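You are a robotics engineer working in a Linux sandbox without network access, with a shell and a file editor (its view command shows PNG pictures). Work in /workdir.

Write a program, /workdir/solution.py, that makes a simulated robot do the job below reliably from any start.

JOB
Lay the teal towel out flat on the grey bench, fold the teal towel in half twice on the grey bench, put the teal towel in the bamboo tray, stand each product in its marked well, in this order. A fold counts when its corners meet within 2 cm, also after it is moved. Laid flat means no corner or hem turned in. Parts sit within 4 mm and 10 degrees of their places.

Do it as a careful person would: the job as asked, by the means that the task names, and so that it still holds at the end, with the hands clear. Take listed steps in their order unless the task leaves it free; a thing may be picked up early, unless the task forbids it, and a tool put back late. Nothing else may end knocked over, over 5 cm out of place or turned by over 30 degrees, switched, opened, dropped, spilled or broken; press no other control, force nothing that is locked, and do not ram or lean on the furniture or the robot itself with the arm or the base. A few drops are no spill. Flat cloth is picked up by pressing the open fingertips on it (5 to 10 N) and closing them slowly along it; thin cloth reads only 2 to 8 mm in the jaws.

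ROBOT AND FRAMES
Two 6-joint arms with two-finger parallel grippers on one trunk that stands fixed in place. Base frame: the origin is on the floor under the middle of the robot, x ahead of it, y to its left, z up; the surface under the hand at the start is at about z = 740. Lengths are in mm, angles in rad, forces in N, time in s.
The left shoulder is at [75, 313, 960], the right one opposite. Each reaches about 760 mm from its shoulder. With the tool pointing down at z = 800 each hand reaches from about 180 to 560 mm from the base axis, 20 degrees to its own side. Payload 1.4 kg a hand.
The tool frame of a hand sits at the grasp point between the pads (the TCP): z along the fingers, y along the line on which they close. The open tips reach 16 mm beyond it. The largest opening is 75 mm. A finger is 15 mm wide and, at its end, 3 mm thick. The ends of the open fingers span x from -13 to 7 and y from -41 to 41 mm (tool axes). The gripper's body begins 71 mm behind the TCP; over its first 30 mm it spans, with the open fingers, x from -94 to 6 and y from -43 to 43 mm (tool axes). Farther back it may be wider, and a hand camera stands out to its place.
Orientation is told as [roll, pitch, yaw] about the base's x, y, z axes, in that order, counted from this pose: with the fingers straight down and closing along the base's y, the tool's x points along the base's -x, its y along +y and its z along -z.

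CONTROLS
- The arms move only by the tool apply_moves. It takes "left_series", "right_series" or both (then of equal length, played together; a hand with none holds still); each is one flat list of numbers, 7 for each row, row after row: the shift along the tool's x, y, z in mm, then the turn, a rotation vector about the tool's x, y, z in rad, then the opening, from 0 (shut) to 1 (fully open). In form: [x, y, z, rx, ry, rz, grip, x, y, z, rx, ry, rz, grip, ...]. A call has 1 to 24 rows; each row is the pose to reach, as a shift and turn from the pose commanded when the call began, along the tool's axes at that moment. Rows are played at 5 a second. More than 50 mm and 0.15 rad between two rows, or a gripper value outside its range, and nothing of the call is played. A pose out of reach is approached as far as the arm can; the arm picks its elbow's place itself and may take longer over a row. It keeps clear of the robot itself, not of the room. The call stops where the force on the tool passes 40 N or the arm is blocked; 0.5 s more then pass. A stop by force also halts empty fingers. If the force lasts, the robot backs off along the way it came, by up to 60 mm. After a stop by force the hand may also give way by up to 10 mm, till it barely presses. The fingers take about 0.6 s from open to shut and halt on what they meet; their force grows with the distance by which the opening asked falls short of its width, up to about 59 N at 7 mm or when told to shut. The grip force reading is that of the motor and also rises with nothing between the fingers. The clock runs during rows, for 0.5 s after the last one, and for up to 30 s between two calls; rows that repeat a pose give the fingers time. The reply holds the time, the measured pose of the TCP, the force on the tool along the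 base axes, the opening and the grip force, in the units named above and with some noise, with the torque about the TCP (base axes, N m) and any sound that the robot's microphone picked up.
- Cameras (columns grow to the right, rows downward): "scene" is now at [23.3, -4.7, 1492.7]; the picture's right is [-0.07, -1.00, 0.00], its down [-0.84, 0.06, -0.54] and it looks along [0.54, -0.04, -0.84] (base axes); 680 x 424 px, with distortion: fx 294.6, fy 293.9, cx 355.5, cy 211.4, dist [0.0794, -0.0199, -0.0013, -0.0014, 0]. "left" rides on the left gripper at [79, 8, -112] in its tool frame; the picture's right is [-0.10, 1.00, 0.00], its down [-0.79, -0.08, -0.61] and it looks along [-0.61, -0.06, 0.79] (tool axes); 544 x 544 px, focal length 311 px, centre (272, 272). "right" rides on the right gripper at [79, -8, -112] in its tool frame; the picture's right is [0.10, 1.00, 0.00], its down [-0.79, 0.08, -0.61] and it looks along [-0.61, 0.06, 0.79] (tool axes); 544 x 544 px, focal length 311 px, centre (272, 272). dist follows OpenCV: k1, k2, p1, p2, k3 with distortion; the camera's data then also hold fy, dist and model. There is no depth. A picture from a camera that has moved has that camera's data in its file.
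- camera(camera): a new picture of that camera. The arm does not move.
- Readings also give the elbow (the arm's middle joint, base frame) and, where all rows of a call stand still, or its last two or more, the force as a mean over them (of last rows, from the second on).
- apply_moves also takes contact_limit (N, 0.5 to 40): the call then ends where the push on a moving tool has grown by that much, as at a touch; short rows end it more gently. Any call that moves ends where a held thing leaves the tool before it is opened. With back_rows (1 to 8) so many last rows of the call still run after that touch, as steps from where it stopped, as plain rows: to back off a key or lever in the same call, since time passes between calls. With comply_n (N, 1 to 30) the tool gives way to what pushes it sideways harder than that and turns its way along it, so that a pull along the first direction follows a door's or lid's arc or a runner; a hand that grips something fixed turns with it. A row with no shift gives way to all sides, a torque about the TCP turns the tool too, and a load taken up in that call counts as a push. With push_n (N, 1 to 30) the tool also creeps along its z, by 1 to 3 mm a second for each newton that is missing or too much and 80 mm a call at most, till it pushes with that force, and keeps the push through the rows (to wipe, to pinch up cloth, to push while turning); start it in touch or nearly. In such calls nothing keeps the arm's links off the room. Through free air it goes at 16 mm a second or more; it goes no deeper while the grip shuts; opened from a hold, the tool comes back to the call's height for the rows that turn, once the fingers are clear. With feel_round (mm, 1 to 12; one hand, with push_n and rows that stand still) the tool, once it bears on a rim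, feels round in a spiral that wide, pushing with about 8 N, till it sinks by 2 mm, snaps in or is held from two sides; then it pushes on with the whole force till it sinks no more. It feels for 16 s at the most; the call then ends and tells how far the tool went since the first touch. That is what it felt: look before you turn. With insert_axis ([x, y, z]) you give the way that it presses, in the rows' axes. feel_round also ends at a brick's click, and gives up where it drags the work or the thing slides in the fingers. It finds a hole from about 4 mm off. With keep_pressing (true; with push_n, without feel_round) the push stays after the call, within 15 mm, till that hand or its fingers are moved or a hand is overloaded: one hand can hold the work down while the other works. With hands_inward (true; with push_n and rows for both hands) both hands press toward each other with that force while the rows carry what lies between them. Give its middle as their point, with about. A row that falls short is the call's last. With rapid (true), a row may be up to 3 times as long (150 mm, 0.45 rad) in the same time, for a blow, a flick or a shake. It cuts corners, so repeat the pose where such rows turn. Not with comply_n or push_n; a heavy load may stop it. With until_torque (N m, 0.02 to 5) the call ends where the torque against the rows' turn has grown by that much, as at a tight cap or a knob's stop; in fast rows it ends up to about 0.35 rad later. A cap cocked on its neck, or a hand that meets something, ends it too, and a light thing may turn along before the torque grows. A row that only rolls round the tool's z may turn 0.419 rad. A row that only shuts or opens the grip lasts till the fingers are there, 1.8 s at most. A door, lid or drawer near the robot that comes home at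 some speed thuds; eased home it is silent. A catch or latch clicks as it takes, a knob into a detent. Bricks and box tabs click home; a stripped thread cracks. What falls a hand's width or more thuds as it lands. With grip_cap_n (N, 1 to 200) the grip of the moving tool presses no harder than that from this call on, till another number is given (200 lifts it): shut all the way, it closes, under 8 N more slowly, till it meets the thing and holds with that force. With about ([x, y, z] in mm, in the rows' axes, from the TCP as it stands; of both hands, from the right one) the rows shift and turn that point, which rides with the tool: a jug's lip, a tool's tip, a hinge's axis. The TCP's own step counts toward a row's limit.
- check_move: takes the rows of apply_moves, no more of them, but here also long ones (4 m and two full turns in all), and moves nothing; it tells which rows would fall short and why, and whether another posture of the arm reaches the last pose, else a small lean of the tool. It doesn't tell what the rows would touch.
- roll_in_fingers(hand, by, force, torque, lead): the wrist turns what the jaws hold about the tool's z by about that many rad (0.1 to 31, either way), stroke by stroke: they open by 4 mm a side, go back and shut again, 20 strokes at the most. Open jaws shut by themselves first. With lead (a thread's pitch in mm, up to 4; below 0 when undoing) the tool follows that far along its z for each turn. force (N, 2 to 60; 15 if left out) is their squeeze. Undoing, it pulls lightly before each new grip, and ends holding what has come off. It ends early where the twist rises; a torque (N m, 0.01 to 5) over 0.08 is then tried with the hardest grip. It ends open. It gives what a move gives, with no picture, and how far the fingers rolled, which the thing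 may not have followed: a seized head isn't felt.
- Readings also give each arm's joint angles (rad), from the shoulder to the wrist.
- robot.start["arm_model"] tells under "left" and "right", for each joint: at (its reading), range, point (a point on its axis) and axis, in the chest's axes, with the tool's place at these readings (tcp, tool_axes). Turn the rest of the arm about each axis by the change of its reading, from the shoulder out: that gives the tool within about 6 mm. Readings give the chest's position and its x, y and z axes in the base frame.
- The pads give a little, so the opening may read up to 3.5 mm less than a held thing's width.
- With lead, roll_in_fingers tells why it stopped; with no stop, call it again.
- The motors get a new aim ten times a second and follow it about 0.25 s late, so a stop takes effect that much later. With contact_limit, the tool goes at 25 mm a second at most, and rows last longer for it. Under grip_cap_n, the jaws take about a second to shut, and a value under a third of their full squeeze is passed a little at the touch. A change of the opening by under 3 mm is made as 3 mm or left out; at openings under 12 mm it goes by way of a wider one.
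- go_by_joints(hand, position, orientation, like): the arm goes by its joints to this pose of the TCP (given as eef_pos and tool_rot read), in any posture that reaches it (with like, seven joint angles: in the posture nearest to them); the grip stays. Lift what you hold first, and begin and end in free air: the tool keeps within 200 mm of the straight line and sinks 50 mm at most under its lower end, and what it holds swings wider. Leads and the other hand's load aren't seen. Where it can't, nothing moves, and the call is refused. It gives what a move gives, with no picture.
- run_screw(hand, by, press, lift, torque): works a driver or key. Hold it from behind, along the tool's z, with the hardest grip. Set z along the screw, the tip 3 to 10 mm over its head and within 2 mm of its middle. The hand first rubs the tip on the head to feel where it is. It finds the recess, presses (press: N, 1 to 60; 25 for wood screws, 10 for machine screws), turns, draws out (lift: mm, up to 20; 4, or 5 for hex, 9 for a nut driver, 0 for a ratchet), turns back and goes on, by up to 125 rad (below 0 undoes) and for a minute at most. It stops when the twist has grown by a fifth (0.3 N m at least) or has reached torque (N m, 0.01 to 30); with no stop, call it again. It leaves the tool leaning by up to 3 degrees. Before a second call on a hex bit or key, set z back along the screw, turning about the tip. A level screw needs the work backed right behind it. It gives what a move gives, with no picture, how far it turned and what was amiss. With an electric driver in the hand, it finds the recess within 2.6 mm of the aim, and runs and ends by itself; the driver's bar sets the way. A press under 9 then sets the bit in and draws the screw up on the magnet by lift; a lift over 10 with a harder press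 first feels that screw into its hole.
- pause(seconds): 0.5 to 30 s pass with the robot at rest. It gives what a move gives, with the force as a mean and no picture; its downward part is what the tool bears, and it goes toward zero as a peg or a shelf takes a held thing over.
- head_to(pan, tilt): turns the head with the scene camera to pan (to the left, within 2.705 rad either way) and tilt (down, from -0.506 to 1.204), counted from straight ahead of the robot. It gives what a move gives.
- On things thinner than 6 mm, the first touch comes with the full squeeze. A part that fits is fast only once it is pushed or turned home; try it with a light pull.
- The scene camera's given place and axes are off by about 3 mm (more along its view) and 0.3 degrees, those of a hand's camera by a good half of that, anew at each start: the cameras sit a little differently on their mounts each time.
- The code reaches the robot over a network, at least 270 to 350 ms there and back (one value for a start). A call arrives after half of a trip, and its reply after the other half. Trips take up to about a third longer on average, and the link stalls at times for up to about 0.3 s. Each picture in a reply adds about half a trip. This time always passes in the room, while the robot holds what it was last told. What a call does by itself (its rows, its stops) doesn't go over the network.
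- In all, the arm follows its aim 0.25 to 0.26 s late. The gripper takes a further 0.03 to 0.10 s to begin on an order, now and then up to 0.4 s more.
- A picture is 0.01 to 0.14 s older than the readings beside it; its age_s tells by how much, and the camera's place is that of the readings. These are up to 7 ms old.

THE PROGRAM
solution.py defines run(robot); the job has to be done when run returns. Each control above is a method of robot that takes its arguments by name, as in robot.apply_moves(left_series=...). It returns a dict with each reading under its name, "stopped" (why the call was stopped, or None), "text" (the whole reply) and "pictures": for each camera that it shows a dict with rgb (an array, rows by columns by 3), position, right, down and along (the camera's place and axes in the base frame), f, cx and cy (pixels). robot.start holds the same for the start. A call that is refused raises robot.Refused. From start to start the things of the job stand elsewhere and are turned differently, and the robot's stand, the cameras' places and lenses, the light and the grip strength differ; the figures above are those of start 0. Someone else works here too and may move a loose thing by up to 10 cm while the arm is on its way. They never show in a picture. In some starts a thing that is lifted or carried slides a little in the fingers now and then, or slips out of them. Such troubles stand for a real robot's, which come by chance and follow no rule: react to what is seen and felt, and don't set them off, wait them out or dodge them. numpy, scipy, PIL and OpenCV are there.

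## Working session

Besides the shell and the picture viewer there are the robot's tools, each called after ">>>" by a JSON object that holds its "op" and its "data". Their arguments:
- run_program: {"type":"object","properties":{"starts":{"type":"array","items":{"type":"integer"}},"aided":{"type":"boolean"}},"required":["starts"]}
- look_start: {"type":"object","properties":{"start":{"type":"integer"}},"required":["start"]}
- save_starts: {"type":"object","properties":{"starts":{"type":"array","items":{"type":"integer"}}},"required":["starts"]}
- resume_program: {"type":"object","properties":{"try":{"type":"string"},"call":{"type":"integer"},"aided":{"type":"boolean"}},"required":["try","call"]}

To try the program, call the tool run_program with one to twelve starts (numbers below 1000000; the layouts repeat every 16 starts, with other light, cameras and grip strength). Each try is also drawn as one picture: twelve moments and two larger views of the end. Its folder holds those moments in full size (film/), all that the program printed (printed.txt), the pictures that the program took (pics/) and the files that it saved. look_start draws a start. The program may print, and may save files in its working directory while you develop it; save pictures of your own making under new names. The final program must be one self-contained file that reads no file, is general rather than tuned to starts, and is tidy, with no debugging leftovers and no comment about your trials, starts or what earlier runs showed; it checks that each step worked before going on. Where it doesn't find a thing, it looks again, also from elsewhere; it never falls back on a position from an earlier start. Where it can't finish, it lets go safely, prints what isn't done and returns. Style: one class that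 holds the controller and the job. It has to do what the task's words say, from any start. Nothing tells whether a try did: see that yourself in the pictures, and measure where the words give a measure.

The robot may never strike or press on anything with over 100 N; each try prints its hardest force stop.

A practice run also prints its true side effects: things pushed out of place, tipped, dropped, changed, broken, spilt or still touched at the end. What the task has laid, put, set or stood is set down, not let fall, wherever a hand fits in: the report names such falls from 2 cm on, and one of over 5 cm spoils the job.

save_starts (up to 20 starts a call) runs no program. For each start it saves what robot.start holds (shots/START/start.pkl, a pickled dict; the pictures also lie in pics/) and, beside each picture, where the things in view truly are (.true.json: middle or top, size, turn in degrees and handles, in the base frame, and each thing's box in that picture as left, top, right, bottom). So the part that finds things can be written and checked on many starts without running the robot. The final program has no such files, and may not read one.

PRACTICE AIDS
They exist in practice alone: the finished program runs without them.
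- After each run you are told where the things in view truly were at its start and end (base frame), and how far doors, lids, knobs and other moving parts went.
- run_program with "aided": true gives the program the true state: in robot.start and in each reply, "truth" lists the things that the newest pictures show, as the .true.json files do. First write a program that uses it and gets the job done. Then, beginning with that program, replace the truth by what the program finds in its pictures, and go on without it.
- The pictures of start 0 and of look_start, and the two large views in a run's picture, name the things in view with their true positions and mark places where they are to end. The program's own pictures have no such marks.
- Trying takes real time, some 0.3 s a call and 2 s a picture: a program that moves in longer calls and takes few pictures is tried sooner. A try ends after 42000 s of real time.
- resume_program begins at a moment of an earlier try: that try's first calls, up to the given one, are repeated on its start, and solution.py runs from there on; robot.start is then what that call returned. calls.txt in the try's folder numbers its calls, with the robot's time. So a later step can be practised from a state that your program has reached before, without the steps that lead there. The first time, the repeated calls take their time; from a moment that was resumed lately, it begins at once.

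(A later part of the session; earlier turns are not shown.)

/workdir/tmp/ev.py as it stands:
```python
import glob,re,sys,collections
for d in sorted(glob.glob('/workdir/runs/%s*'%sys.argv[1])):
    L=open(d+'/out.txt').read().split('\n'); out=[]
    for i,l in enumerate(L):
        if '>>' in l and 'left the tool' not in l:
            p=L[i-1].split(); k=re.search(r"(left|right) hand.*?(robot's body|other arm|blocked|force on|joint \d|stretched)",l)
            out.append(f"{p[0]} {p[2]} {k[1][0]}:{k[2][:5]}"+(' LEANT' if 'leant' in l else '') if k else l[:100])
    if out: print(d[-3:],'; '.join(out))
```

```bash
cd /workdir && cat src/h_job.py src/d_towel.py
```

```text
    # -------------------------------------------------------------- the job

    def folded(self, view, layers):
        """The towel's corners, if its outline is that of a towel that lies in so many layers; else None."""
        quad, sides, area = self.towel_quad(view, layers)
        self.robot.tw(layers, quad, sides, area)
        wanted, slack = ((152, 152, 305, 305), 32) if layers == 2 else ((153,) * 4, 42)
        return quad if 0.88 < area * layers < 1.16 and abs(np.sort(sides) - wanted).max() < slack else None

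    def corner_gap(self, quad, index, height):
        """Look straight down on a corner of the folded towel, and tell how far apart its layers' corners lie."""
        quad = quad * (1, 1, 0) + height * UP
        yaw = -bearing(quad[index] - arm_base("right"))
        self.travel({"right": self.viewpoint("right", quad[index], 180, yaw, -10)}, opening=OPEN)
        gap = self.corner_spread(self.look("right"), quad, index)
        self.robot.gap(index, height, gap)
        return gap

    def fold_twice(self, quad, limit):
        """Fold the flat towel, turn the strip so that it points ahead, and fold it again, while all goes well."""
        self.fold(quad, 1)
        view = self.overlook()
        strip, wooden = self.folded(view, 2), self.wooden(view)
        if strip is None or any(self.corner_gap(strip, index, BENCH + 11) > limit for index in (3, 0)):
            return
        goal = np.array([354, self.lane - 55, strip[0, 2]])
        pivot = max((goal + (5, y, 0) for y in range(68, 35, -4)),  # where the strip has room to turn
                    key=lambda point: np.linalg.norm(wooden - point, axis=1).min(initial=188))
        for tries in range(5):
            ahead = strip[1] + strip[2] - strip[0] - strip[3]
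            crosswise = np.linalg.norm(ahead) < 1.5 * TOWEL
            angle = -bearing(ahead) - 90 * crosswise
            if abs(angle) > 8 + 3 * tries or np.linalg.norm(strip.mean(0) - goal) > 20 + 3 * tries:
                self.slide(strip.mean(0) + UP, goal, angle, pivot if crosswise else None)
            else:
                self.fold(strip, 2)
            strip = self.folded(self.overlook(), 2)
            if strip is None:
                return

    def tidy(self):
        """Stroke the twice folded towel if its loose corners need it. Gives how far apart they lie."""
        for enough in (20, NEAT, np.inf):
            stack = self.folded(self.overlook(), 4)
            gap = np.inf if stack is None else self.corner_gap(stack, 3, BENCH + 17)
            if not enough < gap < 45:
                return gap
            self.stroke(stack)

    def stow(self):
        """Turn the stack's second crease to the tray, and put the stack in. Gives how far apart its corners lie
        there, infinitely far if it didn't get there."""
        loose = 135  # the bearing of the loose corners from the stack's middle
        slides = 0
        for _ in range(7):
            stack = self.folded(self.survey(["tray"]), 4)
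            if stack is None:
                break
            stack = np.roll(stack, 2 - (stack @ heading(loose)).argmax(), 0)
            middle, (x, y, yaw) = at_height(stack.mean(0), BENCH + 17), self.things["tray"]
            if abs(relative(self.things["tray"], stack)[:, :2]).max() < 122:
                return self.corner_gap(stack, 2, BENCH + 22)
            if abs(middle[1] - self.lane) > 130:
                break
            beside = x - (self.lane - y) * np.tan(np.radians(squared(yaw)))
            goal = np.array([np.clip(beside, 330, 430), self.lane, middle[2]])
            loose = 45 + 0.7 * squared(yaw)
            angle = wrapped(loose - 45 - bearing(stack[1] + stack[2] - stack[0] - stack[3]))
            if abs(angle) > 10 + 3 * slides or np.linalg.norm(middle - goal) > 25 + 6 * slides:
                slides += 1
                self.slide(middle, goal, angle)
            else:
                self.put_in_tray(stack)
        return np.inf

    def do_towel(self):
        """Lay the towel flat, fold it twice and put it in the tray; where that goes wrong, open it and begin anew.
        Tells whether its corners meet."""
        for limit in [NEAT] * (ATTEMPTS - 2) + [2 * NEAT] * 2:
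            self.lane = self.find_lane(self.survey(["tray"]))
            self.fold_twice(self.lay_flat(), limit + 1)
            gap = self.stow() if self.tidy() <= limit + 1 else np.inf
            if gap <= limit:
                return gap <= NEAT
            self.robot.again()
        raise Unfinished("the towel isn't folded and in the tray")

    def stop_safely(self):
        """Set down what the hands hold, and take them away."""
        if self.taken_at is not None:
            self.set_down(self.taken_at)
        self.lay_down([{hand: (at_height(self.tips(hand), CLOTH + 10), self.aim(hand)[1])
                        for hand in HANDS if self.holds(hand)}])

    def run(self):
        left_to_do = ["fold the towel and put it in the tray", "stand the products in their wells"]
        try:
            self.calibrate()
            neat = self.do_towel()
            left_to_do[:1] = [] if neat else ["make the towel's corners meet within 2 cm"]
            self.stand_products()
            left_to_do.pop()
            self.park()
        except (Unfinished, self.robot.Refused) as trouble:
            print("Stopped:", trouble)
            with suppress(self.robot.Refused):
                self.stop_safely()
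        print("Not done: " + "; ".join(left_to_do) if left_to_do else "Done.")
    # -------------------------------------------------------------- seeing the towel

    def towel_outline(self, view, z=CLOTH - 1, folded=False):
        """The towel's outline at height z, anticlockwise in steps of 1 mm, and which of it is in plain view."""
        light = cv2.GaussianBlur(view["rgb"], (0, 0), 0.7) ** 2
        grid = ground(160, 900, -680, 520, z, 1.0)
        pixels = project(view, grid)
        red, green, blue = np.moveaxis(sample(light, pixels), -1, 0)
        clear = sample(view["clear"], pixels) > 0.99
        teal, sheen = ((green > ratio * red + 0.01) & (blue > 0.53 * green) & (blue < 1.4 * green) & clear
                       for ratio in (1.75, 1.2 if folded else 1.75))
        teal = cv2.morphologyEx(teal.astype("u1"), cv2.MORPH_OPEN, np.ones((3, 3)))
        teal = cv2.morphologyEx(teal, cv2.MORPH_CLOSE, np.ones((41, 41))) & sheen  # cloth seen aslant looks pale
        outlines = cv2.findContours(teal, cv2.RETR_EXTERNAL, cv2.CHAIN_APPROX_NONE)[0]
        if not outlines or max(map(cv2.contourArea, outlines)) < 400:
            return None, None
        cells = max(outlines, key=cv2.contourArea)[::-1, 0]
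        plain = cv2.erode(clear.astype("u1"), np.ones((7, 7)))[cells[:, 1], cells[:, 0]]
        points = gaussian_filter1d(grid[cells[:, 1], cells[:, 0]], 1.5, axis=0, mode="wrap")
        run = np.r_[0, np.linalg.norm(np.diff(points, axis=0), axis=1).cumsum()]
        steps = np.arange(0, run[-1])
        return np.array([np.interp(steps, run, column) for column in points.T]).T, np.interp(steps, run, plain) > 0.5

    def towel_corners(self, view, z=CLOTH - 1, folded=False):
        """The outline's corners as (point, inward bearing, merit), the most like a free corner of the towel first."""
        outline, plain = self.towel_outline(view, z, folded)
        if outline is None:
            return []
        ahead, behind = (unit(np.roll(outline, n, 0) - outline) for n in (-18, 18))
        bend = np.degrees(np.arctan2(np.cross(ahead, behind)[:, 2], (ahead * behind).sum(1))) % 360
        corners = []
        for i in np.flatnonzero((bend == minimum_filter1d(bend, 25, mode="wrap")) & (bend < 140)):
            sides, lengths = [], []
            for way in (1, -1):
                index = (i + way * np.arange(5, 70)) % len(outline)
                seen = outline[index[:np.r_[plain[index], False].argmin()]]
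                if len(seen) >= 10:
                    middle = seen[:20].mean(0)
                    along = np.linalg.svd(seen[:20] - middle)[2][0]
                    along *= np.sign(along @ (middle - outline[i]))
                    sides.append((middle, along))
                    lengths.append(np.r_[abs(np.cross(along, seen - middle)[:, 2]) < 3, False].argmin())
            if len(sides) == 2:
                (a, u), (b, v) = sides
                angle = (bearing(v) - bearing(u)) % 360
                point = a + u * np.cross(b - a, v)[2] / np.cross(u, v)[2] if 30 < angle < 150 else outline[i]
                blunt = np.linalg.norm(outline - point, axis=1).min()
                merit = min(lengths) / 2 - 0.7 * max(0, abs(angle - 90) - 8) - 5 * max(0, blunt - 3)
                corners.append((point if blunt < 8 else outline[i], bearing(u) + angle / 2, merit))
        return sorted(corners, key=lambda corner: -corner[2])

    def towel_quad(self, view, layers=1):
        """The outline's four outermost points (near right, far right, far left, near left), the lengths of the
        sides that start at them, and the outline's share of the open towel's area."""
        outline, _ = self.towel_outline(view, BENCH + 4 * min(layers, 3))
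        if outline is None:
            raise Unfinished("the towel isn't to be seen")
        angle = squared(cv2.minAreaRect(outline[:, :2].astype("f4"))[2])
        quad = np.array([outline[(outline @ heading(angle + a)).argmax()] for a in (-135, -45, 45, 135)])
        sides = np.linalg.norm(quad - np.roll(quad, -1, 0), axis=1)
        return quad, sides, cv2.contourArea(outline[:, :2].astype("f4")) / TOWEL ** 2

    def towel_end(self, view, near, outward, across, height):
        """Where the towel's side, seen from beside it, ends in the outward direction; None if not near the point.
        The end is measured in a plane that faces the camera, so that its height matters little."""
        outline, plain = self.towel_outline(view, BENCH + 2, True)
        if outline is None:
            return None
        axes, origin = np.array([outward, across, UP]), at_height(near, BENCH)
        points, eye = (outline - origin) @ axes.T, axes @ (view["eye"] - origin)
        end = 0
        for window in (70, 32):
            side = points[abs(points[:, 0] - end + window) < window / 2, 1].min(initial=99)
            sight = np.array([0, side - eye[1], height - eye[2]])
            profile = eye + (points - eye) * ((sight @ sight) / ((points - eye) @ sight))[:, None]
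            reach = np.where(np.hypot(profile[:, 1] - side, profile[:, 2] - height) < 16, profile[:, 0], -999)
            end = reach.max()
        return near + end * outward + side * across if np.hypot(end, side) < 60 and plain[reach.argmax()] else None


    def corner_spread(self, view, quad, index):
        """How far apart the layers' corners lie at one corner of the folded towel, from a view straight down on it:
        the widest distance among the outline's corners there and the corner of the top layer."""
        grid = ground(-100, 35, -100, 35, 0, 0.5)
        points = quad[index] + grid[..., :2] @ unit(quad[index] - quad[[index - 1, index - 3]])
        log = cv2.GaussianBlur(np.log(sample(view["rgb"], project(view, points)) + 0.03), (0, 0), 1.3)
        red, green, blue = np.moveaxis(log, -1, 0)
        teal = (green - red > 0.12) & (green - blue < 0.4) & (green - blue > -0.25)
        teal = cv2.morphologyEx(teal.astype("u1"), cv2.MORPH_OPEN, np.ones((3, 3)))
        if not teal[60:130, 60:130].any():
            return np.inf
        gx, gy = (cv2.Sobel(green - cv2.GaussianBlur(green, (0, 0), 3), -1, i, 1 - i) for i in (1, 0))
        lines = np.linalg.norm(cv2.GaussianBlur(np.dstack([gx * gx - gy * gy, 2 * gx * gy]), (0, 0), 2), axis=2)
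        plain = cv2.distanceTransform(teal & (lines < 9 * np.median(lines[teal > 0])), cv2.DIST_L2, 5) > 8.5
        faces, pieces = (cv2.connectedComponents(mask.astype("u1"))[1] for mask in (plain, teal))
        top, whole = (grid[labels == np.bincount(labels[60:130, 60:130].ravel(), minlength=2)[1:].argmax() + 1]
                      for labels in (faces, pieces))
        if not len(top):
            return np.inf
        ends = np.array([whole[(whole @ heading(angle)).argmax()] for angle in range(-5, 96, 5)])
        sharp = (np.linalg.norm(ends[2:] - ends[:-2], axis=1) < 4) & (ends[1:-1].min(1) > -50)
        corners = np.r_[ends[1:-1][sharp], [top[(top @ heading(45)).argmax()] + (6, 6, 0)]]
        return np.linalg.norm(corners[:, None] - corners, axis=2).max()
```

```bash
cd /workdir && cat src/c_see.py
```

```text
    # -------------------------------------------------------------- pictures

    def look(self, camera):
        """A new picture, white-balanced on the bench, with the camera's true place."""
        picture = self.robot.camera(camera=camera)["pictures"][camera]
        view = {
            "camera": camera,
            "given": (np.array(picture["position"], float),
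                      np.array([picture[axis] for axis in ("right", "down", "along")], float).T),
            "focal": np.array([picture["f"], picture.get("fy", picture["f"])]),
            "centre": np.array([picture["cx"], picture["cy"]]) - 0.5,
            "dist": picture.get("dist", [0] * 5),
            "slack": np.zeros(6),
        }
        rgb = np.asarray(picture["rgb"], "f4")
        clear = np.ones(rgb.shape[:2], "u1")
        if camera in HANDS:
            view["read"] = self.read_pose(camera)
        self.aim_camera(view)
        for hand in HANDS:
            for part in self.arm_parts(hand, hand == camera):
                if hand == camera or ((part - view["eye"]) @ view["axes"][:, 2]).min() > 20:
                    cv2.fillConvexPoly(clear, cv2.convexHull(project(view, part).astype("i4")), 0)
        view["clear"] = clear.astype("f4")
        pixels = project(view, ground(200, 900, -500, 500, BENCH, 8))
        colours = sample(rgb, pixels)[sample(view["clear"], pixels) > 0.99]
        if len(colours) < 20:
            colours = rgb.reshape(-1, 3)
        darkest = colours.min(1)
        view["rgb"] = rgb / np.median(colours[darkest >= 0.8 * np.percentile(darkest, 95)], 0).clip(20)
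        return view

    def overlook(self):
        """A picture of the whole bench with the hands out of the way."""
        self.park()
        return self.look("scene")

    def arm_parts(self, hand, own_view):
        """Points whose convex hulls cover the arm; for its own camera only the gripper."""
        p, R = self.pose(hand)
        half = self.gap(hand) / 2
        parts = [[(x, y, z) for x in (12, -96) for y in (-46, 46) for z in (-66, -130)]]
        for side in (-1, 1):
            parts.append([(x, side * (half + y), 17) for x in (6, -8) for y in (-2, 4)]
                         + [(x, side * (half + y), z) for x in (12, -82) for y in (-2, 27) for z in (-48, -72)])
        parts = [np.array(part) @ R.T + p for part in parts]
        if not own_view:
            joints = [*arm_joints(hand, p, R)[0][1:5], R @ [-44, 0, -110] + p]
            links = [(*pair, 48) for pair in zip(joints, joints[1:])] + [(joints[3], R @ [92, 0, -115] + p, 24)]
            ball = unit(np.indices((3, 3, 3)).reshape(3, -1).T - 1.0)
            parts += [np.r_[a + radius * ball, b + radius * ball] for a, b, radius in links]
        return parts

    def aim_camera(self, view):
        """Set the view's eye and axes from its given place and the calibration, and for a hand its true pose."""
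        eye, axes = view["given"]
        camera = view["camera"]
        mount = self.mounts[camera]
        if camera in HANDS:
            p, R = view["read"]
            true_p, true_R = self.true_pose(camera, p, R)
            eye, axes = true_p + true_R @ R.T @ (eye - p), true_R @ R.T @ axes
        view["eye"] = eye + axes @ mount[:3] + view["slack"][:3]
        view["axes"] = turn(view["slack"][3:]) @ axes @ turn(mount[3:])
        if camera in HANDS:
            twist = turn(view["slack"][3:])
            view["tool"] = eye + view["slack"][:3] + twist @ (true_p - eye), twist @ true_R

    # -------------------------------------------------------------- fitting edge models to pictures

    def trace(self, view, spots, across, span, contrast=None):
        """Search span pixels to each side of these spots for an edge with the given contrast, or with any. Gives
        the edges' pixels, their strengths (0 where there is none), and where the spot is in plain view."""
        step = max(0.5, span / 20)
        offsets = np.arange(-span - 3 * step, span + 3.1 * step, step)
        pixels = spots[:, None] + offsets[:, None] * across[:, None]
        if ("light", step) not in view:
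            view["light", step] = cv2.GaussianBlur(view["rgb"] ** 2, (0, 0), 1.4 * step)
        light = sample(view["light", step], pixels)
        clear = sample(view["clear"], pixels) > 0.99
        rise = (light[:, 4:] - light[:, :-4]) * (clear[:, 4:] & clear[:, :-4])[..., None]
        if contrast is None:
            weight = 0.7 / (light[:, 5:-1] + light[:, 1:-5] + 0.03)
            steps = [np.linalg.norm(weight * part, axis=2) for part in (rise[:, :-2], rise[:, 1:-1], rise[:, 2:])]
        else:
            steps = [(contrast[:, None] * part).sum(2) for part in (rise[:, :-2], rise[:, 1:-1], rise[:, 2:])]
        before, peak, after = steps
        offsets, rows = offsets[3:-3], np.arange(len(spots))
        strong = (peak >= before) & (peak > after) & (peak > 0.05) & (before > 0) & (after > 0)
        best = (strong * np.minimum(peak, 0.6 if contrast is None else 0.3) * (1 - 0.5 * (offsets / span) ** 2)).argmax(1)
        before, peak, after = before[rows, best], peak[rows, best], after[rows, best]
        shift = offsets[best] + step / 2 * (before - after) / np.minimum(before - 2 * peak + after, -1e-6)
        visible = clear[:, len(offsets) // 2 + 3]
        return spots + shift[:, None] * across, peak * (strong[rows, best] & visible), visible

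    def match_edges(self, view, name, span):
        """Search for a thing's expected edges; gives points, pixels and directions, and how many are in view."""
        candidates, normals, contrast, coarse = EDGES[name]
        if view["camera"] == "scene":
            span = min(span, 4)
        pose = self.things[name]
        candidates, normals = placed(pose, candidates), placed((0, 0, pose[2]), normals)
        spots = project(view, candidates)
        along = project(view, candidates[:, 0] + 0.1 * np.cross(UP, normals)) - spots[:, 0]
        across = unit(along[:, ::-1] * [1, -1])
        across *= np.sign(((project(view, candidates[:, 0] + 0.1 * normals) - spots[:, 0]) * across).sum(1))[:, None]
        outermost = np.arange(len(spots)), (spots * across[:, None]).sum(2).argmax(1)
        pixels, strength, visible = self.trace(view, spots[outermost], across, span, contrast)
        visible &= coarse | (span <= 8)
        if name == "bench" and view["camera"] == "scene":
            visible &= normals[:, 0] > -0.5  # the robot's own deck hides the near edge
        found = visible & (strength > 0)
        return candidates[outermost][found], pixels[found], across[found], visible.sum()

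    def fit(self, views, names, spans, calibrate=(), still=False, slack=1.0):
        """Fit the named things' edges to the views, by moving the things (unless they are still), each view's
        camera within its slack, and the cameras to calibrate. Gives each view's share of edges that match."""
        hands = [hand for hand in HANDS if hand in calibrate]
        blocks = {name: (self.things[name], np.array([30, 30, 10]) * (1e-5 if still else 1)) for name in names}
        for i, view in enumerate(views):
            blocks[i] = view["slack"], slack * np.repeat([1, 0.003], 3)
        for camera in calibrate:
            blocks["mount", camera] = self.mounts[camera], np.repeat([1.2, 0.002] if camera in HANDS else [2, 0.003], 3)
        for hand in hands:
            blocks["joints", hand] = self.errors[hand], [0.02, 0.05, 0.06, 0.07, 0.04, 0.04] + [0.015] * 4
        ends = np.cumsum([len(values) for values, _ in blocks.values()])
        columns = {key: slice(end - len(blocks[key][0]), end) for key, end in zip(blocks, ends)}
        prior = np.diag(1 / np.concatenate([sigma for _, sigma in blocks.values()]) ** 2)
        for hand in hands:  # the joints' errors mostly cancel out at the fingertips
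            p = np.array([400, 300 * SIDE[hand], 780])
            pivots, axes, shares, _ = arm_joints(hand, p, facing())
            shift = np.cross(axes, p - pivots).T @ shares / 5
            prior[columns["joints", hand], columns["joints", hand]] += shift.T @ shift
        counts = np.zeros((len(views), len(names), 2))
        for span in spans:
            matches = {(i, name): self.match_edges(view, name, span) for i, view in enumerate(views) for name in names}
            for _ in range(3):
                system = prior.copy()
                slope = prior @ np.concatenate([values * (key not in names) for key, (values, _) in blocks.items()])
                steps = {name: self.things[name].copy() for name in names}
                for (i, name), (points, pixels, across, visible) in matches.items():
                    error, rows = self.edge_errors(views[i], i, name, points, pixels, across, calibrate)
                    jacobian = np.zeros((len(error), len(prior)))
                    for key, part in rows.items():
                        jacobian[:, columns[key]] = part
                    weight = (1 + (error / (0.3 * span)) ** 2) ** -2 / (0.6 * span) ** 2
                    system += jacobian.T @ (jacobian * weight[:, None])
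                    slope += jacobian.T @ (weight * error)
                    counts[i, names.index(name)] = (abs(error) < 1).sum(), visible
                change = np.linalg.solve(system, -slope)
                for key, (values, _) in blocks.items():
                    values += change[columns[key]]
                for view in views:
                    self.aim_camera(view)
                for (i, name), (points, *rest) in matches.items():
                    matches[i, name] = placed(self.things[name], relative(steps[name], points)), *rest
        return counts[..., 0].sum(1) / np.maximum(counts[..., 1].sum(1), 40)

    def lock_on(self, view, names):
        """A first guess at an arm's errors: of several tries, the one whose edges fit its picture best."""
        hand, best = view["camera"], (-1, None)
        for pitch in np.radians([0, -3, 3]):
            for side in np.radians([0, -2.5, 2.5]):
                self.errors[hand][:] = np.r_[-0.45 * side, 0.7 * pitch, -0.9 * pitch, 1.2 * pitch, side, np.zeros(5)]
                self.mounts[hand][:] = view["slack"][:] = 0
                self.aim_camera(view)
                share = self.fit([view], names, (24, 14, 8, 5, 3), [hand], still=True)[0]
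                if share > best[0]:
                    best = share, self.errors[hand].copy()
        self.errors[hand][:] = best[1]
        self.mounts[hand][:] = view["slack"][:] = 0
        self.aim_camera(view)
        return best[0]

    def edge_errors(self, view, index, name, points, pixels, across, calibrate):
        """How far the points lie from their edges, in pixels, and how that changes with each block of unknowns."""
        error, *nudged = (((project(view, points + d) - pixels) * across).sum(1)
                          for d in np.vstack([np.zeros(3), 0.01 * np.eye(3)]))
        push = (np.array(nudged) - error).T / 0.01
        twist = np.cross(points - view["eye"], push)
        spin = np.radians(np.cross(points - at_height(self.things[name], 0), push)[:, 2])
        rows = {name: np.c_[push[:, :2], spin], index: -np.c_[push, twist]}
        camera = view["camera"]
        if camera in calibrate:
            rows["mount", camera] = -np.c_[push @ view["axes"], twist @ view["axes"]]
            if camera in HANDS:
                pivots, axes, shares, _ = arm_joints(camera, *view["read"])
                rows["joints", camera] = -(np.cross(points[:, None] - pivots, push[:, None]) * axes).sum(2) @ shares
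        return error, rows

    # -------------------------------------------------------------- finding the furniture

    def find_bench(self, view):
        """The bench's pose, from its far edge and its two side edges."""
        grid = ground(450, 1400, -1000, 1000, BENCH, 4)
        grey = sample(view["rgb"], project(view, grid)).min(2) > 0.5
        grey = cv2.morphologyEx(grey.astype("u1"), cv2.MORPH_OPEN, np.ones((9, 9)))
        outline = max(cv2.findContours(grey, cv2.RETR_EXTERNAL, cv2.CHAIN_APPROX_NONE)[0], key=cv2.contourArea)[:, 0]
        outline = grid[outline[:, 1], outline[:, 0]]
        best = (0, None)
        for yaw in np.arange(-20, 20.5, 0.5):
            x, y, _ = placed((0, 0, -yaw), outline).T
            xs, ys = np.arange(400, 800, 4), np.arange(-300, 300, 4)
            far = (abs(x - 425 - xs[:, None]) < 8).sum(1)
            sides = (abs(abs(y - ys[:, None]) - 595) < 8).sum(1)
            if far.max() + sides.max() > best[0]:
                centre = placed((0, 0, yaw), [xs[far.argmax()], ys[sides.argmax()], 0])
                best = far.max() + sides.max(), np.array([centre[0], centre[1], yaw])
        return best[1]

    def find_wooden(self, view, name):
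        """The pose of the tray or the caddy that fits a level view of the bench best, near the last one if any."""
        scale = 0.4

        def detail(rgb):
            log = np.log(rgb.astype("f4") + 0.06)
            layers = np.dstack([log.mean(2), 1.5 * (log[..., 0] - log[..., 1]), 1.5 * (log[..., 2] - log[..., 1])])
            wide = 12 if name == "caddy" else 30
            return cv2.GaussianBlur(layers, (0, 0), 2 * scale) - cv2.GaussianBlur(layers, (0, 0), wide * scale)

        size = 270 if name == "caddy" else 370
        window = (100, 1000, -750, 650)
        if name in self.things:
            window = self.things[name][[0, 0, 1, 1]] + np.array([-1, 1, -1, 1]) * (size / 2 + 115)
        grid = ground(*window, CADDY_TOP, 1 / scale)
        level = detail(sample(view["rgb"], project(view, grid), 0.8))
        patch = ground(-size / 2, size / 2, -size / 2, size / 2, 0, 1 / scale)
        best = (-1, None)
        for yaw in range(0, 360 if name == "caddy" else 90, 5):
            x, y, _ = np.moveaxis(placed((0, 0, -yaw), patch), -1, 0)
            model = np.full(patch.shape, 0.9)
            model[(abs(x) < 100) & (abs(y) < 65) if name == "caddy" else np.maximum(abs(x), abs(y)) < 120] = WOOD
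            for well_x, well_y, radius, colour in WELLS.values() if name == "caddy" else ():
                model[np.hypot(x - well_x, y - well_y) < radius] = WOOD / 2
                model[(abs(x - well_x) < 25.5) & (abs(y - label_row(well_y)) < 6)] = colour
            _, score, _, (column, row) = cv2.minMaxLoc(cv2.matchTemplate(level, detail(model), cv2.TM_CCORR_NORMED))
            if score > best[0]:
                best = score, np.array([*(grid[row, column, :2] + size / 2), yaw], float)
        return best[1]

    # -------------------------------------------------------------- calibrating

    def viewpoint(self, hand, target, distance, yaw=0, tilt=20, roll=0):
        """A pose from which the hand's camera sees the target clear of the fingers; yaw counts from the arm."""
        R = facing(bearing(target - arm_base(hand)) + yaw, tilt, roll)
        return target - R @ (distance * np.array([-0.22, 0, 0.975]) + [79, 8 * SIDE[hand], -112]), R

    def survey(self, names=("tray", "caddy")):
        """Find the tray or the caddy in the scene camera's picture, if need be with the head turned aside."""
        def fits(name):
            return name in self.things and self.fit([view], [name], (4, 4, 2))[0] > 0.45

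        pan, tilt = self.head
        known = {name: pose.copy() for name, pose in self.things.items()}
        for aside in (0, 0.3, -0.3):
            if aside:
                self.reading = self.robot.head_to(pan=pan + aside, tilt=tilt)
            view = self.overlook()
            if "bench" not in self.things:
                known["bench"] = self.things["bench"] = self.find_bench(view)
            for name in names:
                if not fits(name):
                    self.things[name] = self.find_wooden(view, name)
            missing = [name for name in names if not fits(name)]
            if not missing:
                break
            self.things = {name: pose.copy() for name, pose in known.items()}
        if aside:
            self.reading = self.robot.head_to(pan=pan, tilt=tilt)
        if missing:
            raise Unfinished(f"the {missing[0]} isn't to be seen")
        return view

    def calibrate(self):
        """Measure both arms' errors and the cameras' mounts from a few pictures of the furniture."""
        views = [self.survey()]
        self.fit(views, FURNITURE, (4, 4, 2))
        targets = {"left": at_height(self.things["caddy"], 760), "right": at_height(self.things["tray"], 760)}
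        angles = {"left": [(340, 0, 35, 0), (280, -60, 20, 30), (280, 60, 20, -30)],
                  "right": [(330, 0, 10, 0), (300, 80, 10, -20), (320, -40, 20, 20)]}
        for i in range(3):
            self.travel({hand: self.viewpoint(hand, targets[hand], *angles[hand][i]) for hand in HANDS})
            for hand in HANDS:
                views.append(self.look(hand))
                if i == 0:
                    self.lock_on(views[-1], FURNITURE)
        return self.fit(views, FURNITURE, (14, 8, 5, 3, 2, 2), HANDS + ("scene",))
```

```bash
cd /workdir && cat dev/build.py dev/dbg.py dev/hooks.py dev/x22.py dev/x24.py dev/grid.py; cat tmp/cv.py; ls runs | tail -20
```

```text
"build.py EXPERIMENT [RUNPREFIX MARK] -> solution.py"
import sys,glob,pickle
src=''.join(open(f).read() for f in sorted(glob.glob('/workdir/src/*.py')))
if len(sys.argv)>1:
    S=[]
    for pre,mark in zip(sys.argv[2::2],sys.argv[3::2]):
        for d in sorted(glob.glob(f'/workdir/runs/{pre}*')):
            try: st=pickle.load(open(d+'/states.pkl','rb')).get(mark)
            except Exception: continue
            if st:
                calls={int(l.split()[0]):l for l in open(d+'/calls.txt') if l[0].isdigit()}; n=st[0]
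                while 'camera' in calls.get(n,''): n-=1
                S.append((n,st[1],d.split('/')[-1])); print(d.split('/')[-1],n,end='; ')
    src+=f'\nSTATES={S!r}\n'+open('/workdir/dev/dbg.py').read()+open('/workdir/dev/hooks.py').read()+open(f'/workdir/dev/{sys.argv[1]}.py').read()
compile(src,'s','exec'); open('/workdir/solution.py','w').write(src)

import pickle, time, traceback
np.set_printoptions(suppress=True,linewidth=220,precision=1)
class Spy:
    def __init__(s,robot): s.r=robot; s.start=robot.start; s.Refused=robot.Refused; s.log=[]; s.n=0; s.truth={}; s.job=None; s.out=open('out.txt','w'); s.states={}; s.t0=time.time()
    def p(s,*a): print(*a,file=s.out,flush=True)
    def __getattr__(s,name):
        def f(**k):
            import sys
            fr=sys._getframe(1); where=[]
            while fr and len(where)<7: where.append(fr.f_code.co_name); fr=fr.f_back
            where=[w for w in where if w not in('play','move','f','run','main','<module>','<dictcomp>','<listcomp>')][:3]
            r=getattr(s.r,name)(**k); s.n+=1; j=s.job
            s.log.append((name,k,r,j and pickle.dumps((j.errors,j.mounts,j.things,j.products)),where,s.n))
            for t in r.get('truth',[]): s.truth[t['name']]=t
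            if name=='camera':
                t={t['name']:t for t in r.get('truth',[])}.get('teal towel')
                s.p(s.n,'cam',k['camera'],'/'.join(where),*([np.array(t['own_corners']).astype(int).tolist(),t['top_z'],t['lies_open']] if t and SHOW_TOWEL else []))
            if name=='apply_moves' and j:
                old=j.reading; j.reading=r
                x=[l for l in r['text'].split('\n') if l and not l.startswith(('left_','right_','clock','chest','head','left joints','right joints','stops so far'))]
                for h in HANDS:
                    if h+'_series' in k:
                        p,R=j.pose(h); q,Q=j.aim(h)
                        s.p(s.n,r['clock'],'/'.join(where),h[0],'tips',j.tips(h),'err',p-q,np.degrees(rotvec(R@Q.T)),'F',r[h+'_contact_force'],'gap',r[h+'_finger_gap'])
                if x: s.p('     >>',x)
                j.reading=old
            return r
        return f
    def mark(s,tag):
        j=s.job; s.states[tag]=(s.n,pickle.dumps({k:v for k,v in j.__dict__.items() if k!='robot'})); s.p('==== MARK',tag,s.n,j.reading.get('clock'),round(time.time()-s.t0))
    def save(s):
        pickle.dump((s.start,s.log),open('log.pkl','wb')); pickle.dump(s.states,open('states.pkl','wb'))
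SHOW_TOWEL=True
def run(robot):
    spy=Spy(robot); global STATE; STATE=None
    if STATES and robot.start.get('clock',1)>0:
        def far(st):
            r=pickle.loads(st[1])['reading']
            if 'left_eef_pos' in robot.start: return sum(np.abs(np.array(r[k])-robot.start[k]).sum() for k in('left_eef_pos','right_eef_pos','clock'))
            return np.abs(np.array(next(iter(robot.start['pictures'].values()))['position'])-pickle.loads(st[1]).get('_eye',0)).sum()
        STATE=min(STATES,key=far); spy.p('RESUME',STATE[2],far(STATE),list(robot.start)[:8])
    if STATE:
        j=Job.__new__(Job); j.__dict__.update(pickle.loads(STATE[1])); j.robot=spy; spy.n=STATE[0]
    else: j=Job(spy)
    spy.job=j
    try: main(j,spy)
    except Exception as e: print('EXC',repr(e)[:150]); spy.p(traceback.format_exc())
    spy.save()
ORD={}
def fmt(x): return str(np.round(x).astype(int).tolist()).replace(' ','')
def towel_hooks(j,s,limit):
    def corners(): return np.array(s.truth['teal towel']['own_corners'])
    def tw(layers,q,L,a): s.p('TW',layers,q.round().tolist(),L.round(),round(a,3),corners().tolist()); ORD['q']=q; s.mark('tw%d'%s.n)
    def gap(i,h,g):
        c=corners(); s.p('PEEK',{11:'f1',17:'f2',22:'tray'}[int(h-BENCH)],'right',s.n,g)
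        if h==BENCH+11:
            if i==3:
                r=np.argsort(c[:,1]); R=sorted(r[:2],key=lambda i:c[i,2]); Lf=sorted(r[2:],key=lambda i:c[i,2]); ORD['o']=[R[0],R[1],Lf[1],Lf[0]]
                A,B,C,D=c[ORD['o']]; u=unit(at_height(A+B-C-D,0)); F=np.array([u,np.cross(u,UP)]).T
                print('f1',fmt([(B-A)@F,(C-D)@F*[-1,1]]),end='')
            print(' m%.0f'%g,end='' if i==3 else '|')
        else:
            A,B,C,D=c[ORD.get('o',[0,1,2,3])]; q=ORD['q']; q=np.roll(q,3-np.linalg.norm(q-c.mean(0),axis=1).argmin(),0); yaw=bearing(q[1]+q[2]-q[0]-q[3]); F=np.array([-heading(yaw),heading(yaw+90)]).T
            x=fmt(np.array([B-A,C-A,D-A])@F); d=np.linalg.norm(c[:,None,:2]-c[:,:2],axis=-1).max()
            print('TRAY'+fmt(relative(j.things['tray']*[1,1,0]+[0,0,squared(j.things['tray'][2])],q.mean(0))[:2]) if h==BENCH+22 else '',x,'%.0f m%.0f'%(d,g),end='|')
    def again():
        print('AGAIN',int(j.reading['clock']),end=' '); s.mark('again%d'%s.n)
    def held(c):
        h='left' if j.holds('left') or j.pose('left')[0][2]<880 else 'right'
        s.p('HOLD',h,s.n,round(c[2]),j.gap(h)); ORD['new']=h
        print('%s%d/%.0f'%(h[0].upper(),c[2],j.gap(h)),end='')
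    def hung(c):
        T=corners(); d=np.linalg.norm(T-j.tips('right'),axis=1); k=d.argmin(); s.p('HANG',s.n,d.round(),c)
        if ORD.pop('new',0)=='right': print('n%d'%(d<60).sum(),end='')
        if c is None: print('.',end='')
        else:
            e=np.linalg.norm(T[:,:2]-c[0][:2],axis=1); print('+' if e.min()<18 and (e.argmin()-k)%2 else '-',end='')
    s.__dict__.update(tw=tw,gap=gap,again=again,held=held,hung=hung)
    p=s.p
    def guard(*a):
        p(*a)
        if a[0]=='FLAT':
            print(' %d'%(100*a[1]),end=' ')
            if j.reading['clock']>limit: raise RuntimeError('long')
    s.p=guard
def main(j,s):
    towel_hooks(j,s,720)
    j.calibrate(); s.mark('cal'); print(j.do_towel(),int(j.reading['clock']),end=' '); s.mark('stowed')
    if j.reading['clock']<600:
        j.lane=j.find_lane(j.survey(['tray'])); j.lay_flat(); print('FLAT',int(j.reading['clock']))
def order(s):
    c=np.array(s.truth['teal towel']['own_corners']); a=c[:,2].argmin(); d=max(((a+1)%4,(a-1)%4),key=lambda i:c[i,2]); b=(2*a-d)%4; ORD['o']=[a,b,(a+2)%4,d]
LEAN=-12
def main(j,s):
    towel_hooks(j,s,9999)
    q=j.folded(j.survey(['tray']),4); q=np.roll(q,2-(q@heading(45)).argmax(),0); order(s)
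    along,across=unit(q[3]-q[0]),unit(q[1]-q[0]); F=np.array([along,across,UP]).T
    def show(tag,cam='scene'):
        j.look(cam); c=np.array(s.truth['teal towel']['own_corners'])[ORD['o']]
        ORD.setdefault('A',c[0]); print(tag,fmt(((c[0]-ORD['A'])@F)[:1]),fmt(((c[1:]-c[0])@F)[:,:2]),end='|')
    rise=j.rise
    def r(hands,by=50):
        if by!=28: return rise(hands,by)
        G=j.tips('right')
        j.carry([{'right':(G+a*along+z*UP,leaning(facing(bearing(across)),bearing(along),l))} for a,z,l in ((3,8,25),(8,22,LEAN))],step=12)
        show('rise%.1f'%j.gap('right'),'right')
    j.rise=r
    holding=j.take_edge({'right':(q[0],along,across)},4)
    tray=j.things['tray']; yaw=squared(tray[2]); middle=at_height(tray,0)+(holding['right'][0]-TOWEL/4)*heading(yaw)
    way=[(at_height(j.tips('right'),790),leaning(facing(bearing(across)),bearing(along),LEAN))]
    way+=[(middle+back*heading(yaw+90)+z*UP,leaning(facing(yaw),yaw+90,lean)) for back,z,lean in ((110,820,LEAN),(-35,805,LEAN),(-55,775,LEAN),(-56,767,25))]
    for i,spot in enumerate(way):
        j.drape([{'right':spot}],step=12)
        if i==1: F=np.array([heading(yaw+90),heading(yaw),UP]).T
        if i: show('w%d'%i,'right')
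    j.set_opening(['right'],55); j.rise(['right'],60); show('up','right'); j.overlook()
"grid.py RUN what[,what] : rectified scene pictures of all starts of a run; what = index into the scene views"
exec(open('/workdir/dev/off.py').read())
def load(d):
    st,log=pickle.load(open(d+'/log.pkl','rb')); f=Fake(st); j=Job(Fake({"head pan, tilt":[0,1],**next(q[2] for q in log if "left_eef_pos" in q[2])})); j.robot=f
    if 'left_eef_pos' in st: j.reading=st
    return j,f,log
def views(d,cams=('scene','left','right'),sel=None):
    j,f,log=load(d); V=[]
    for n,k,r,state,where,i in log:
        if 'left_eef_pos' in r: j.reading=r
        if n=='camera' and k['camera'] in cams and (sel is None or sel(i,where)):
            j.errors,j.mounts,j.things,j.products=pickle.loads(state); f.nxt=r; v=j.look(k['camera']); v.update(n=i,where=where,truth={t['name']:t for t in r.get('truth',[])},reading=j.reading,state=state); V.append(v)
    return j,V
def level(v,box=(160,620,-290,170),lane=0,k=1.):
    g=ground(box[0],box[1],box[2]+lane,box[3]+lane,744,k); im=(sample(v['rgb'],project(v,g))[...,::-1]*190).clip(0,255).astype('u1'); im=np.rot90(im.transpose(1,0,2),2).copy()
    px=lambda q:(int(im.shape[1]-1-(q[1]-g[0,0,1])/k),int(im.shape[0]-1-(q[0]-g[0,0,0])/k))
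    for q in v['truth'].get('teal towel',{}).get('own_corners',[]): cv2.circle(im,px(q),3,(0,0,255),-1)
    return im,px
if __name__=='__main__':
    ims=[]; idx=[int(a) for a in sys.argv[2].split(',')]
    for d in sorted(glob.glob(f'/workdir/runs/{sys.argv[1]}*')):
        j,V=views(d,('scene',))
        for i in idx:
            if -len(V)<=i<len(V):
                v=V[i]; t=v['truth'].get('teal towel'); y=t['centre'][1]+60 if t else 0; im,_=level(v,lane=y)
                cv2.putText(im,f"{d.split('start')[1]} #{v['n']} {t and t['lies_open']}",(4,22),0,.8,(0,0,0),2); ims.append(im)
    sheet(ims,int(sys.argv[3]) if len(sys.argv)>3 else 4,S=int(sys.argv[4]) if len(sys.argv)>4 else 300)
exec(open('/workdir/dev/off.py').read())
D=pickle.load(open('/workdir/tmp/cg.pkl','rb')); j=Job.__new__(Job); ims=[]
for x in [x for x in D if x['run']>='174' and (x['tray'] or x['n']<135)][:24]:
    v=x['view']; v['rgb']=v['rgb'].astype('f4'); q=x['q']; F=unit(q[3]-q[[2,0]]); g=ground(-70,40,-70,40,0,.5)
    im=(sample(v['rgb'],project(v,q[3]+g[...,:2]@F))[...,::-1]*240).clip(0,255).astype('u1')
    for k,t in enumerate(x['T'][np.argsort(x['T'][:,2])]):
        p=(locate(v,project(v,t),q[3,2])-q[3])@F.T; cv2.circle(im,tuple(((p+70)*2).astype(int)),2,[(0,0,0),(255,0,0),(0,255,255),(0,0,255)][k],-1)
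    T=x['T']; cv2.putText(im,'%s#%d t%.0f m%.0f'%(x['run'],x['n'],np.linalg.norm(T[:,None,:2]-T[:,:2],axis=2).max(),j.corner_spread(v,q,3)),(3,14),0,.5,(0,0,0),1); ims.append(im)
sheet(ims,7)
071_start170
071_start171
071_start172
071_start173
072_start150
073_start153
074_start150
075_start153
076_start174
076_start175
076_start176
076_start177
076_start178
076_start179
076_start180
076_start181
076_start182
076_start183
076_start184
076_start185
```

```bash
cd /workdir && cp -r src src_bak_77 && cat tmp/ed.py && cat dev/off.py && python3 tmp/ev.py 076 2>&1 | cut -c1-220 | head -60; for n in 174 175 176 177 178 179 180 181 182 183 184 185; do echo "$n: $(cat runs/076_start$n/printed.txt | tr '\n' ' ' | cut -c1-420)"; done
```

```text
import re
def sub(f,a,b,n=1):
    f='/workdir/src/'+f; s=open(f).read(); assert s.count(a)>=1,(f,a[:60]); assert n==0 or s.count(a)==n,(f,a[:60],s.count(a)); open(f,'w').write(s.replace(a,b))
def between(f,a,b,new):
    f='/workdir/src/'+f; s=open(f).read(); i=s.index(a); k=s.index(b,i) if b else len(s); open(f,'w').write(s[:i]+new+s[k:])
"offline access to logged pictures"
import pickle,sys,glob,time,os
import numpy as np
np.set_printoptions(suppress=True,linewidth=200,precision=2)
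exec(''.join(open(f).read() for f in sorted(glob.glob('/workdir/src/*.py'))))
class Fake:
    def __init__(s,st): s.start=st
    def camera(s,camera): return s.nxt
def views_of(run,job=None):
    st,log=pickle.load(open(f'/workdir/runs/{run}/log.pkl','rb')); f=Fake(st); j=job or Job(f if 'left_eef_pos' in st else Fake(next(q[2] for q in log if 'left_eef_pos' in q[2]))); j.robot=f; V=[]; T={}
    for i,(n,k,r,*_) in enumerate(log):
        if 'left_eef_pos' in r: j.reading=r
        if n=='camera':
            f.nxt=r; v=j.look(k['camera']); v['n']=i+1; v['truth']={t['name']:t for t in r.get('truth',[])}; V.append(v); T.update(v['truth'])
    return j,V,T
def show(v,k=1):
    im=(v['rgb'][...,::-1]*190).clip(0,255).astype('u1')
    return cv2.resize(im,None,fx=k,fy=k,interpolation=cv2.INTER_CUBIC) if k!=1 else im.copy()
def sheet(ims,W=4,f='/workdir/tmp/a.png',S=None):
    if S: ims=[cv2.resize(i,(S,S*i.shape[0]//i.shape[1]),interpolation=cv2.INTER_AREA) for i in ims]
    h=max(i.shape[0] for i in ims); w=max(i.shape[1] for i in ims)
    ims=[cv2.copyMakeBorder(i,0,h-i.shape[0],0,w-i.shape[1],0) for i in ims]
    while len(ims)%W: ims.append(ims[0]*0)
    cv2.imwrite(f,np.vstack([np.hstack(ims[i:i+W]) for i in range(0,len(ims),W)]))
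174 52 press/pinch/take_edge l:robot; 138 carry/stroke/tidy l:robot
175 147 press/pinch/take_corner l:other; 148 press/pinch/take_corner l:other; 193 press/pinch/take_edge r:robot; 225 carry/travel/take_corner l:block; 227 carry/travel/take_corner l:other; 229 carry/travel/take_corner l:
176 114 carry/travel/take_corner l:block; 115 shift/travel/take_corner l:other; 116 carry/travel/take_corner l:other; 117 shift/travel/take_corner l:other; 118 carry/travel/take_corner l:other; 119 shift/travel/take_corn
178 212 press/pinch/take_corner l:other; 213 press/pinch/take_corner l:other; 218 press/pinch/take_corner l:other; 219 press/pinch/take_corner l:other
179 52 press/pinch/take_edge l:robot; 53 press/pinch/take_edge l:robot; 59 press/pinch/take_edge l:robot; 60 press/pinch/take_edge l:robot; 66 press/pinch/take_edge l:robot; 67 press/pinch/take_edge l:robot; 89 carry/tra
181 52 press/pinch/take_edge l:robot; 59 press/pinch/take_edge r:robot; 60 press/pinch/take_edge r:robot; 65 press/pinch/take_edge r:robot; 66 press/pinch/take_edge r:robot; 193 press/pinch/take_corner r:robot; 265 press
183 79 press/pinch/take_edge r:robot; 142 carry/drape/fold l:robot; 184 pinch/take_edge/put_in_tray r:force; 217 carry/travel/take_corner l:other LEANT
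184 275 carry/travel/park l:force; 277 carry/travel/park l:block; 282 carry/drape/trail r:robot; 283 carry/lay_down/spread r:robot; 284 carry/lay_down/spread r:robot; 287 carry/travel/park r:joint; 289 shift/travel/park 
185 52 press/pinch/take_edge l:robot; 54 pinch/take_edge/redrape r:force; 56 pinch/take_edge/redrape r:force; 63 press/pinch/take_edge l:robot; 70 press/pinch/take_edge l:robot; 71 press/pinch/take_edge l:robot
174:  33 R19/4n1+L22/4 80  88  89  97  99 f1 [[7,1],[-11,1]] m11 m4| [[3,3],[26,-10],[-5,1]] 33 m38| [[3,2],[27,-12],[-1,5]] 32 m42| [[3,2],[25,-12],[0,5]] 31 m40|AGAIN 349  26 R25/5n0....-R25/5n0. 32 R21/3n1-L28/4 57 R28/5n1+L21/1+L20/4 95  97 f1 [[4,3],[-8,-2]] m11 m4| [[4,2],[10,-4],[-9,-3]] 19 m23| [[3,2],[13,-1],[-5,3]] 18 m24| [[3,2],[13,0],[-6,6]] 20 m25|AGAIN 839  25 EXC RuntimeError('long') 
175:  33 R17/4n1+L22/4 82  95  96 f1 [[3,-2],[-5,-8]] m12 m2| [[3,3],[10,-5],[-6,2]] 17 m23| [[3,2],[13,-5],[-2,6]] 18 m25| [[3,2],[14,-5],[-3,6]] 20 m26|AGAIN 298  26 R31/5n0...-L26/4 33 R15/4n2+L29/4 52  52 R29/4n1-L28/4 58 R16/4 32 R27/2 38 EXC RuntimeError('long') 
176:  33 R20/5n1+L20/5 88  90  91  86  91  92 R28/3n1-L15/4 65 R29/4n1..+L18/0+L0/3 98 f1 [[7,-7],[-15,3]] m17 m13| [[11,-6],[0,-1],[-9,-10]] 20 m23| [[11,-7],[1,1],[-2,1]] 15 m19|TRAY[14,-1] [[10,-6],[1,5],[-6,1]] 17 minf|AGAIN 621  25 R31/3n1-L14/5 51  48 EXC RuntimeError('long') 
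177:  33 R19/5n1+L21/5 93  99 f1 [[9,11],[-12,9]] m16 m4| [[8,9],[15,3],[1,-1]] 15 m18|TRAY[0,-5] [[11,10],[27,9],[19,0]] 28 m11|True 287  27 R28/4n0..-L32/3 63 R25/4n1..+L-4/5 82  84  98  100  101 FLAT 571 
178:  33 R16/4n1+L22/4 89  98 f1 [[6,0],[-14,15]] m20 m3| [[5,2],[0,2],[-21,-4]] 27 m29| [[7,0],[5,5],[-11,2]] 18 m19|TRAY[0,1] [[5,3],[6,8],[-11,6]] 17 m20|True 307  26 R21/4n0-R29/4n0...-L8/4 61 R21/4n1..-L5/9 28 R19/75 28 R1/3n3-L6/0-R4/2n1-L2/7 27 R31/5n1.....-L-2/3 71 EXC RuntimeError('long') 
179:  33 R17/5n1+L23/4 84  94  94  94  94  95  95  95  95 f1 [[12,9],[-13,11]] m19 m5| [[10,10],[8,13],[-12,-2]] 26 m30| [[10,10],[9,17],[-7,9]] 19 m21|TRAY[-6,0] [[10,10],[13,18],[-7,11]] 22 minf|AGAIN 505  26 R22/8n0.... 24 R20/3n0.-L11/5 55 R32/5n1-L19/75.-L16/1 30 EXC RuntimeError('long') 
180:  33 R18/4n1+L31/5 82  93  94  98  100 f1 [[9,9],[-15,17]] m23 m5| [[9,8],[21,13],[7,-4]] 25 m22| [[10,5],[25,10],[19,6]] 27 m11|TRAY[18,0] [[18,4],[38,15],[31,7]] 41 m11|True 381  27 R31/4 27 R12/4n0.-L22/4 61  93  98 FLAT 573 
181:  34 R19/5n1+L21/4 80  92  93  100  101 f1 [[8,0],[-10,0]] m11 m3| [[7,1],[-13,3],[-31,6]] 39 m44| [[7,-1],[-12,4],[-21,10]] 30 m36| [[7,-1],[-11,4],[-20,9]] 28 m33|AGAIN 380  25 R24/4n0.-L14/4 77  77 R31/2n1-L17/75-L10/75-L20/4 47 R27/3 68  96  98  99  87 EXC RuntimeError('long') 
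182:  33 R19/5n1+L21/4 91  97 f1 [[9,-11],[-18,11]] m23 m16| [[10,-5],[10,-2],[0,-12]] 14 m13|TRAY[1,0] [[7,-5],[6,1],[-8,-5]] 15 m16|True 280  26 R31/4n0-R26/4n0.-L14/5 50  98  100 FLAT 437 
183:  33 R19/4n1+L30/4 80  88  90  94  97  98  93  98 f1 [[5,0],[-16,0]] m19 m4| [[6,1],[4,-10],[-14,-8]] 21 m25| [[7,0],[6,-6],[-6,0]] 13 m15|TRAY[-2,1] [[5,1],[10,-2],[-10,0]] 20 m23|AGAIN 492  26 R31/5n0...+L19/75-L9/4 38 R21/4n1.+L26/4 58  91 EXC RuntimeError('long') 
184:  33 R20/4n1+L26/4 86  96 f1 [[-1,-6],[-8,-8]] m14 m8| [[0,-3],[4,-17],[-12,-8]] 18 m20|TRAY[2,0] [[0,-3],[10,-16],[-9,-4]] 23 m26|AGAIN 275  26 R26/5n1...-L16/7 54  97 f1 [[7,3],[-13,-2]] m14 m2| [[8,7],[9,7],[-12,0]] 22 m26| [[7,5],[10,6],[-8,5]] 18 m22|TRAY[1,7] [[5,6],[11,7],[-13,10]] 25 m27|AGAIN 617  26 R28/5n0-L10/1EXC Unfinished("the towel isn't to be seen") 
185:  33 R17/5n1+L28/4 78  88  89  97  99 f1 [[8,-7],[-30,-5]] m32AGAIN 291  51 R29/3n0..-R25/2n0-L8/8 51 R19/2n0....-L-8/5 81  84 R31/4n1...... 32 R10/6n0..+L28/5 80  82  69 EXC RuntimeError('long') 
```

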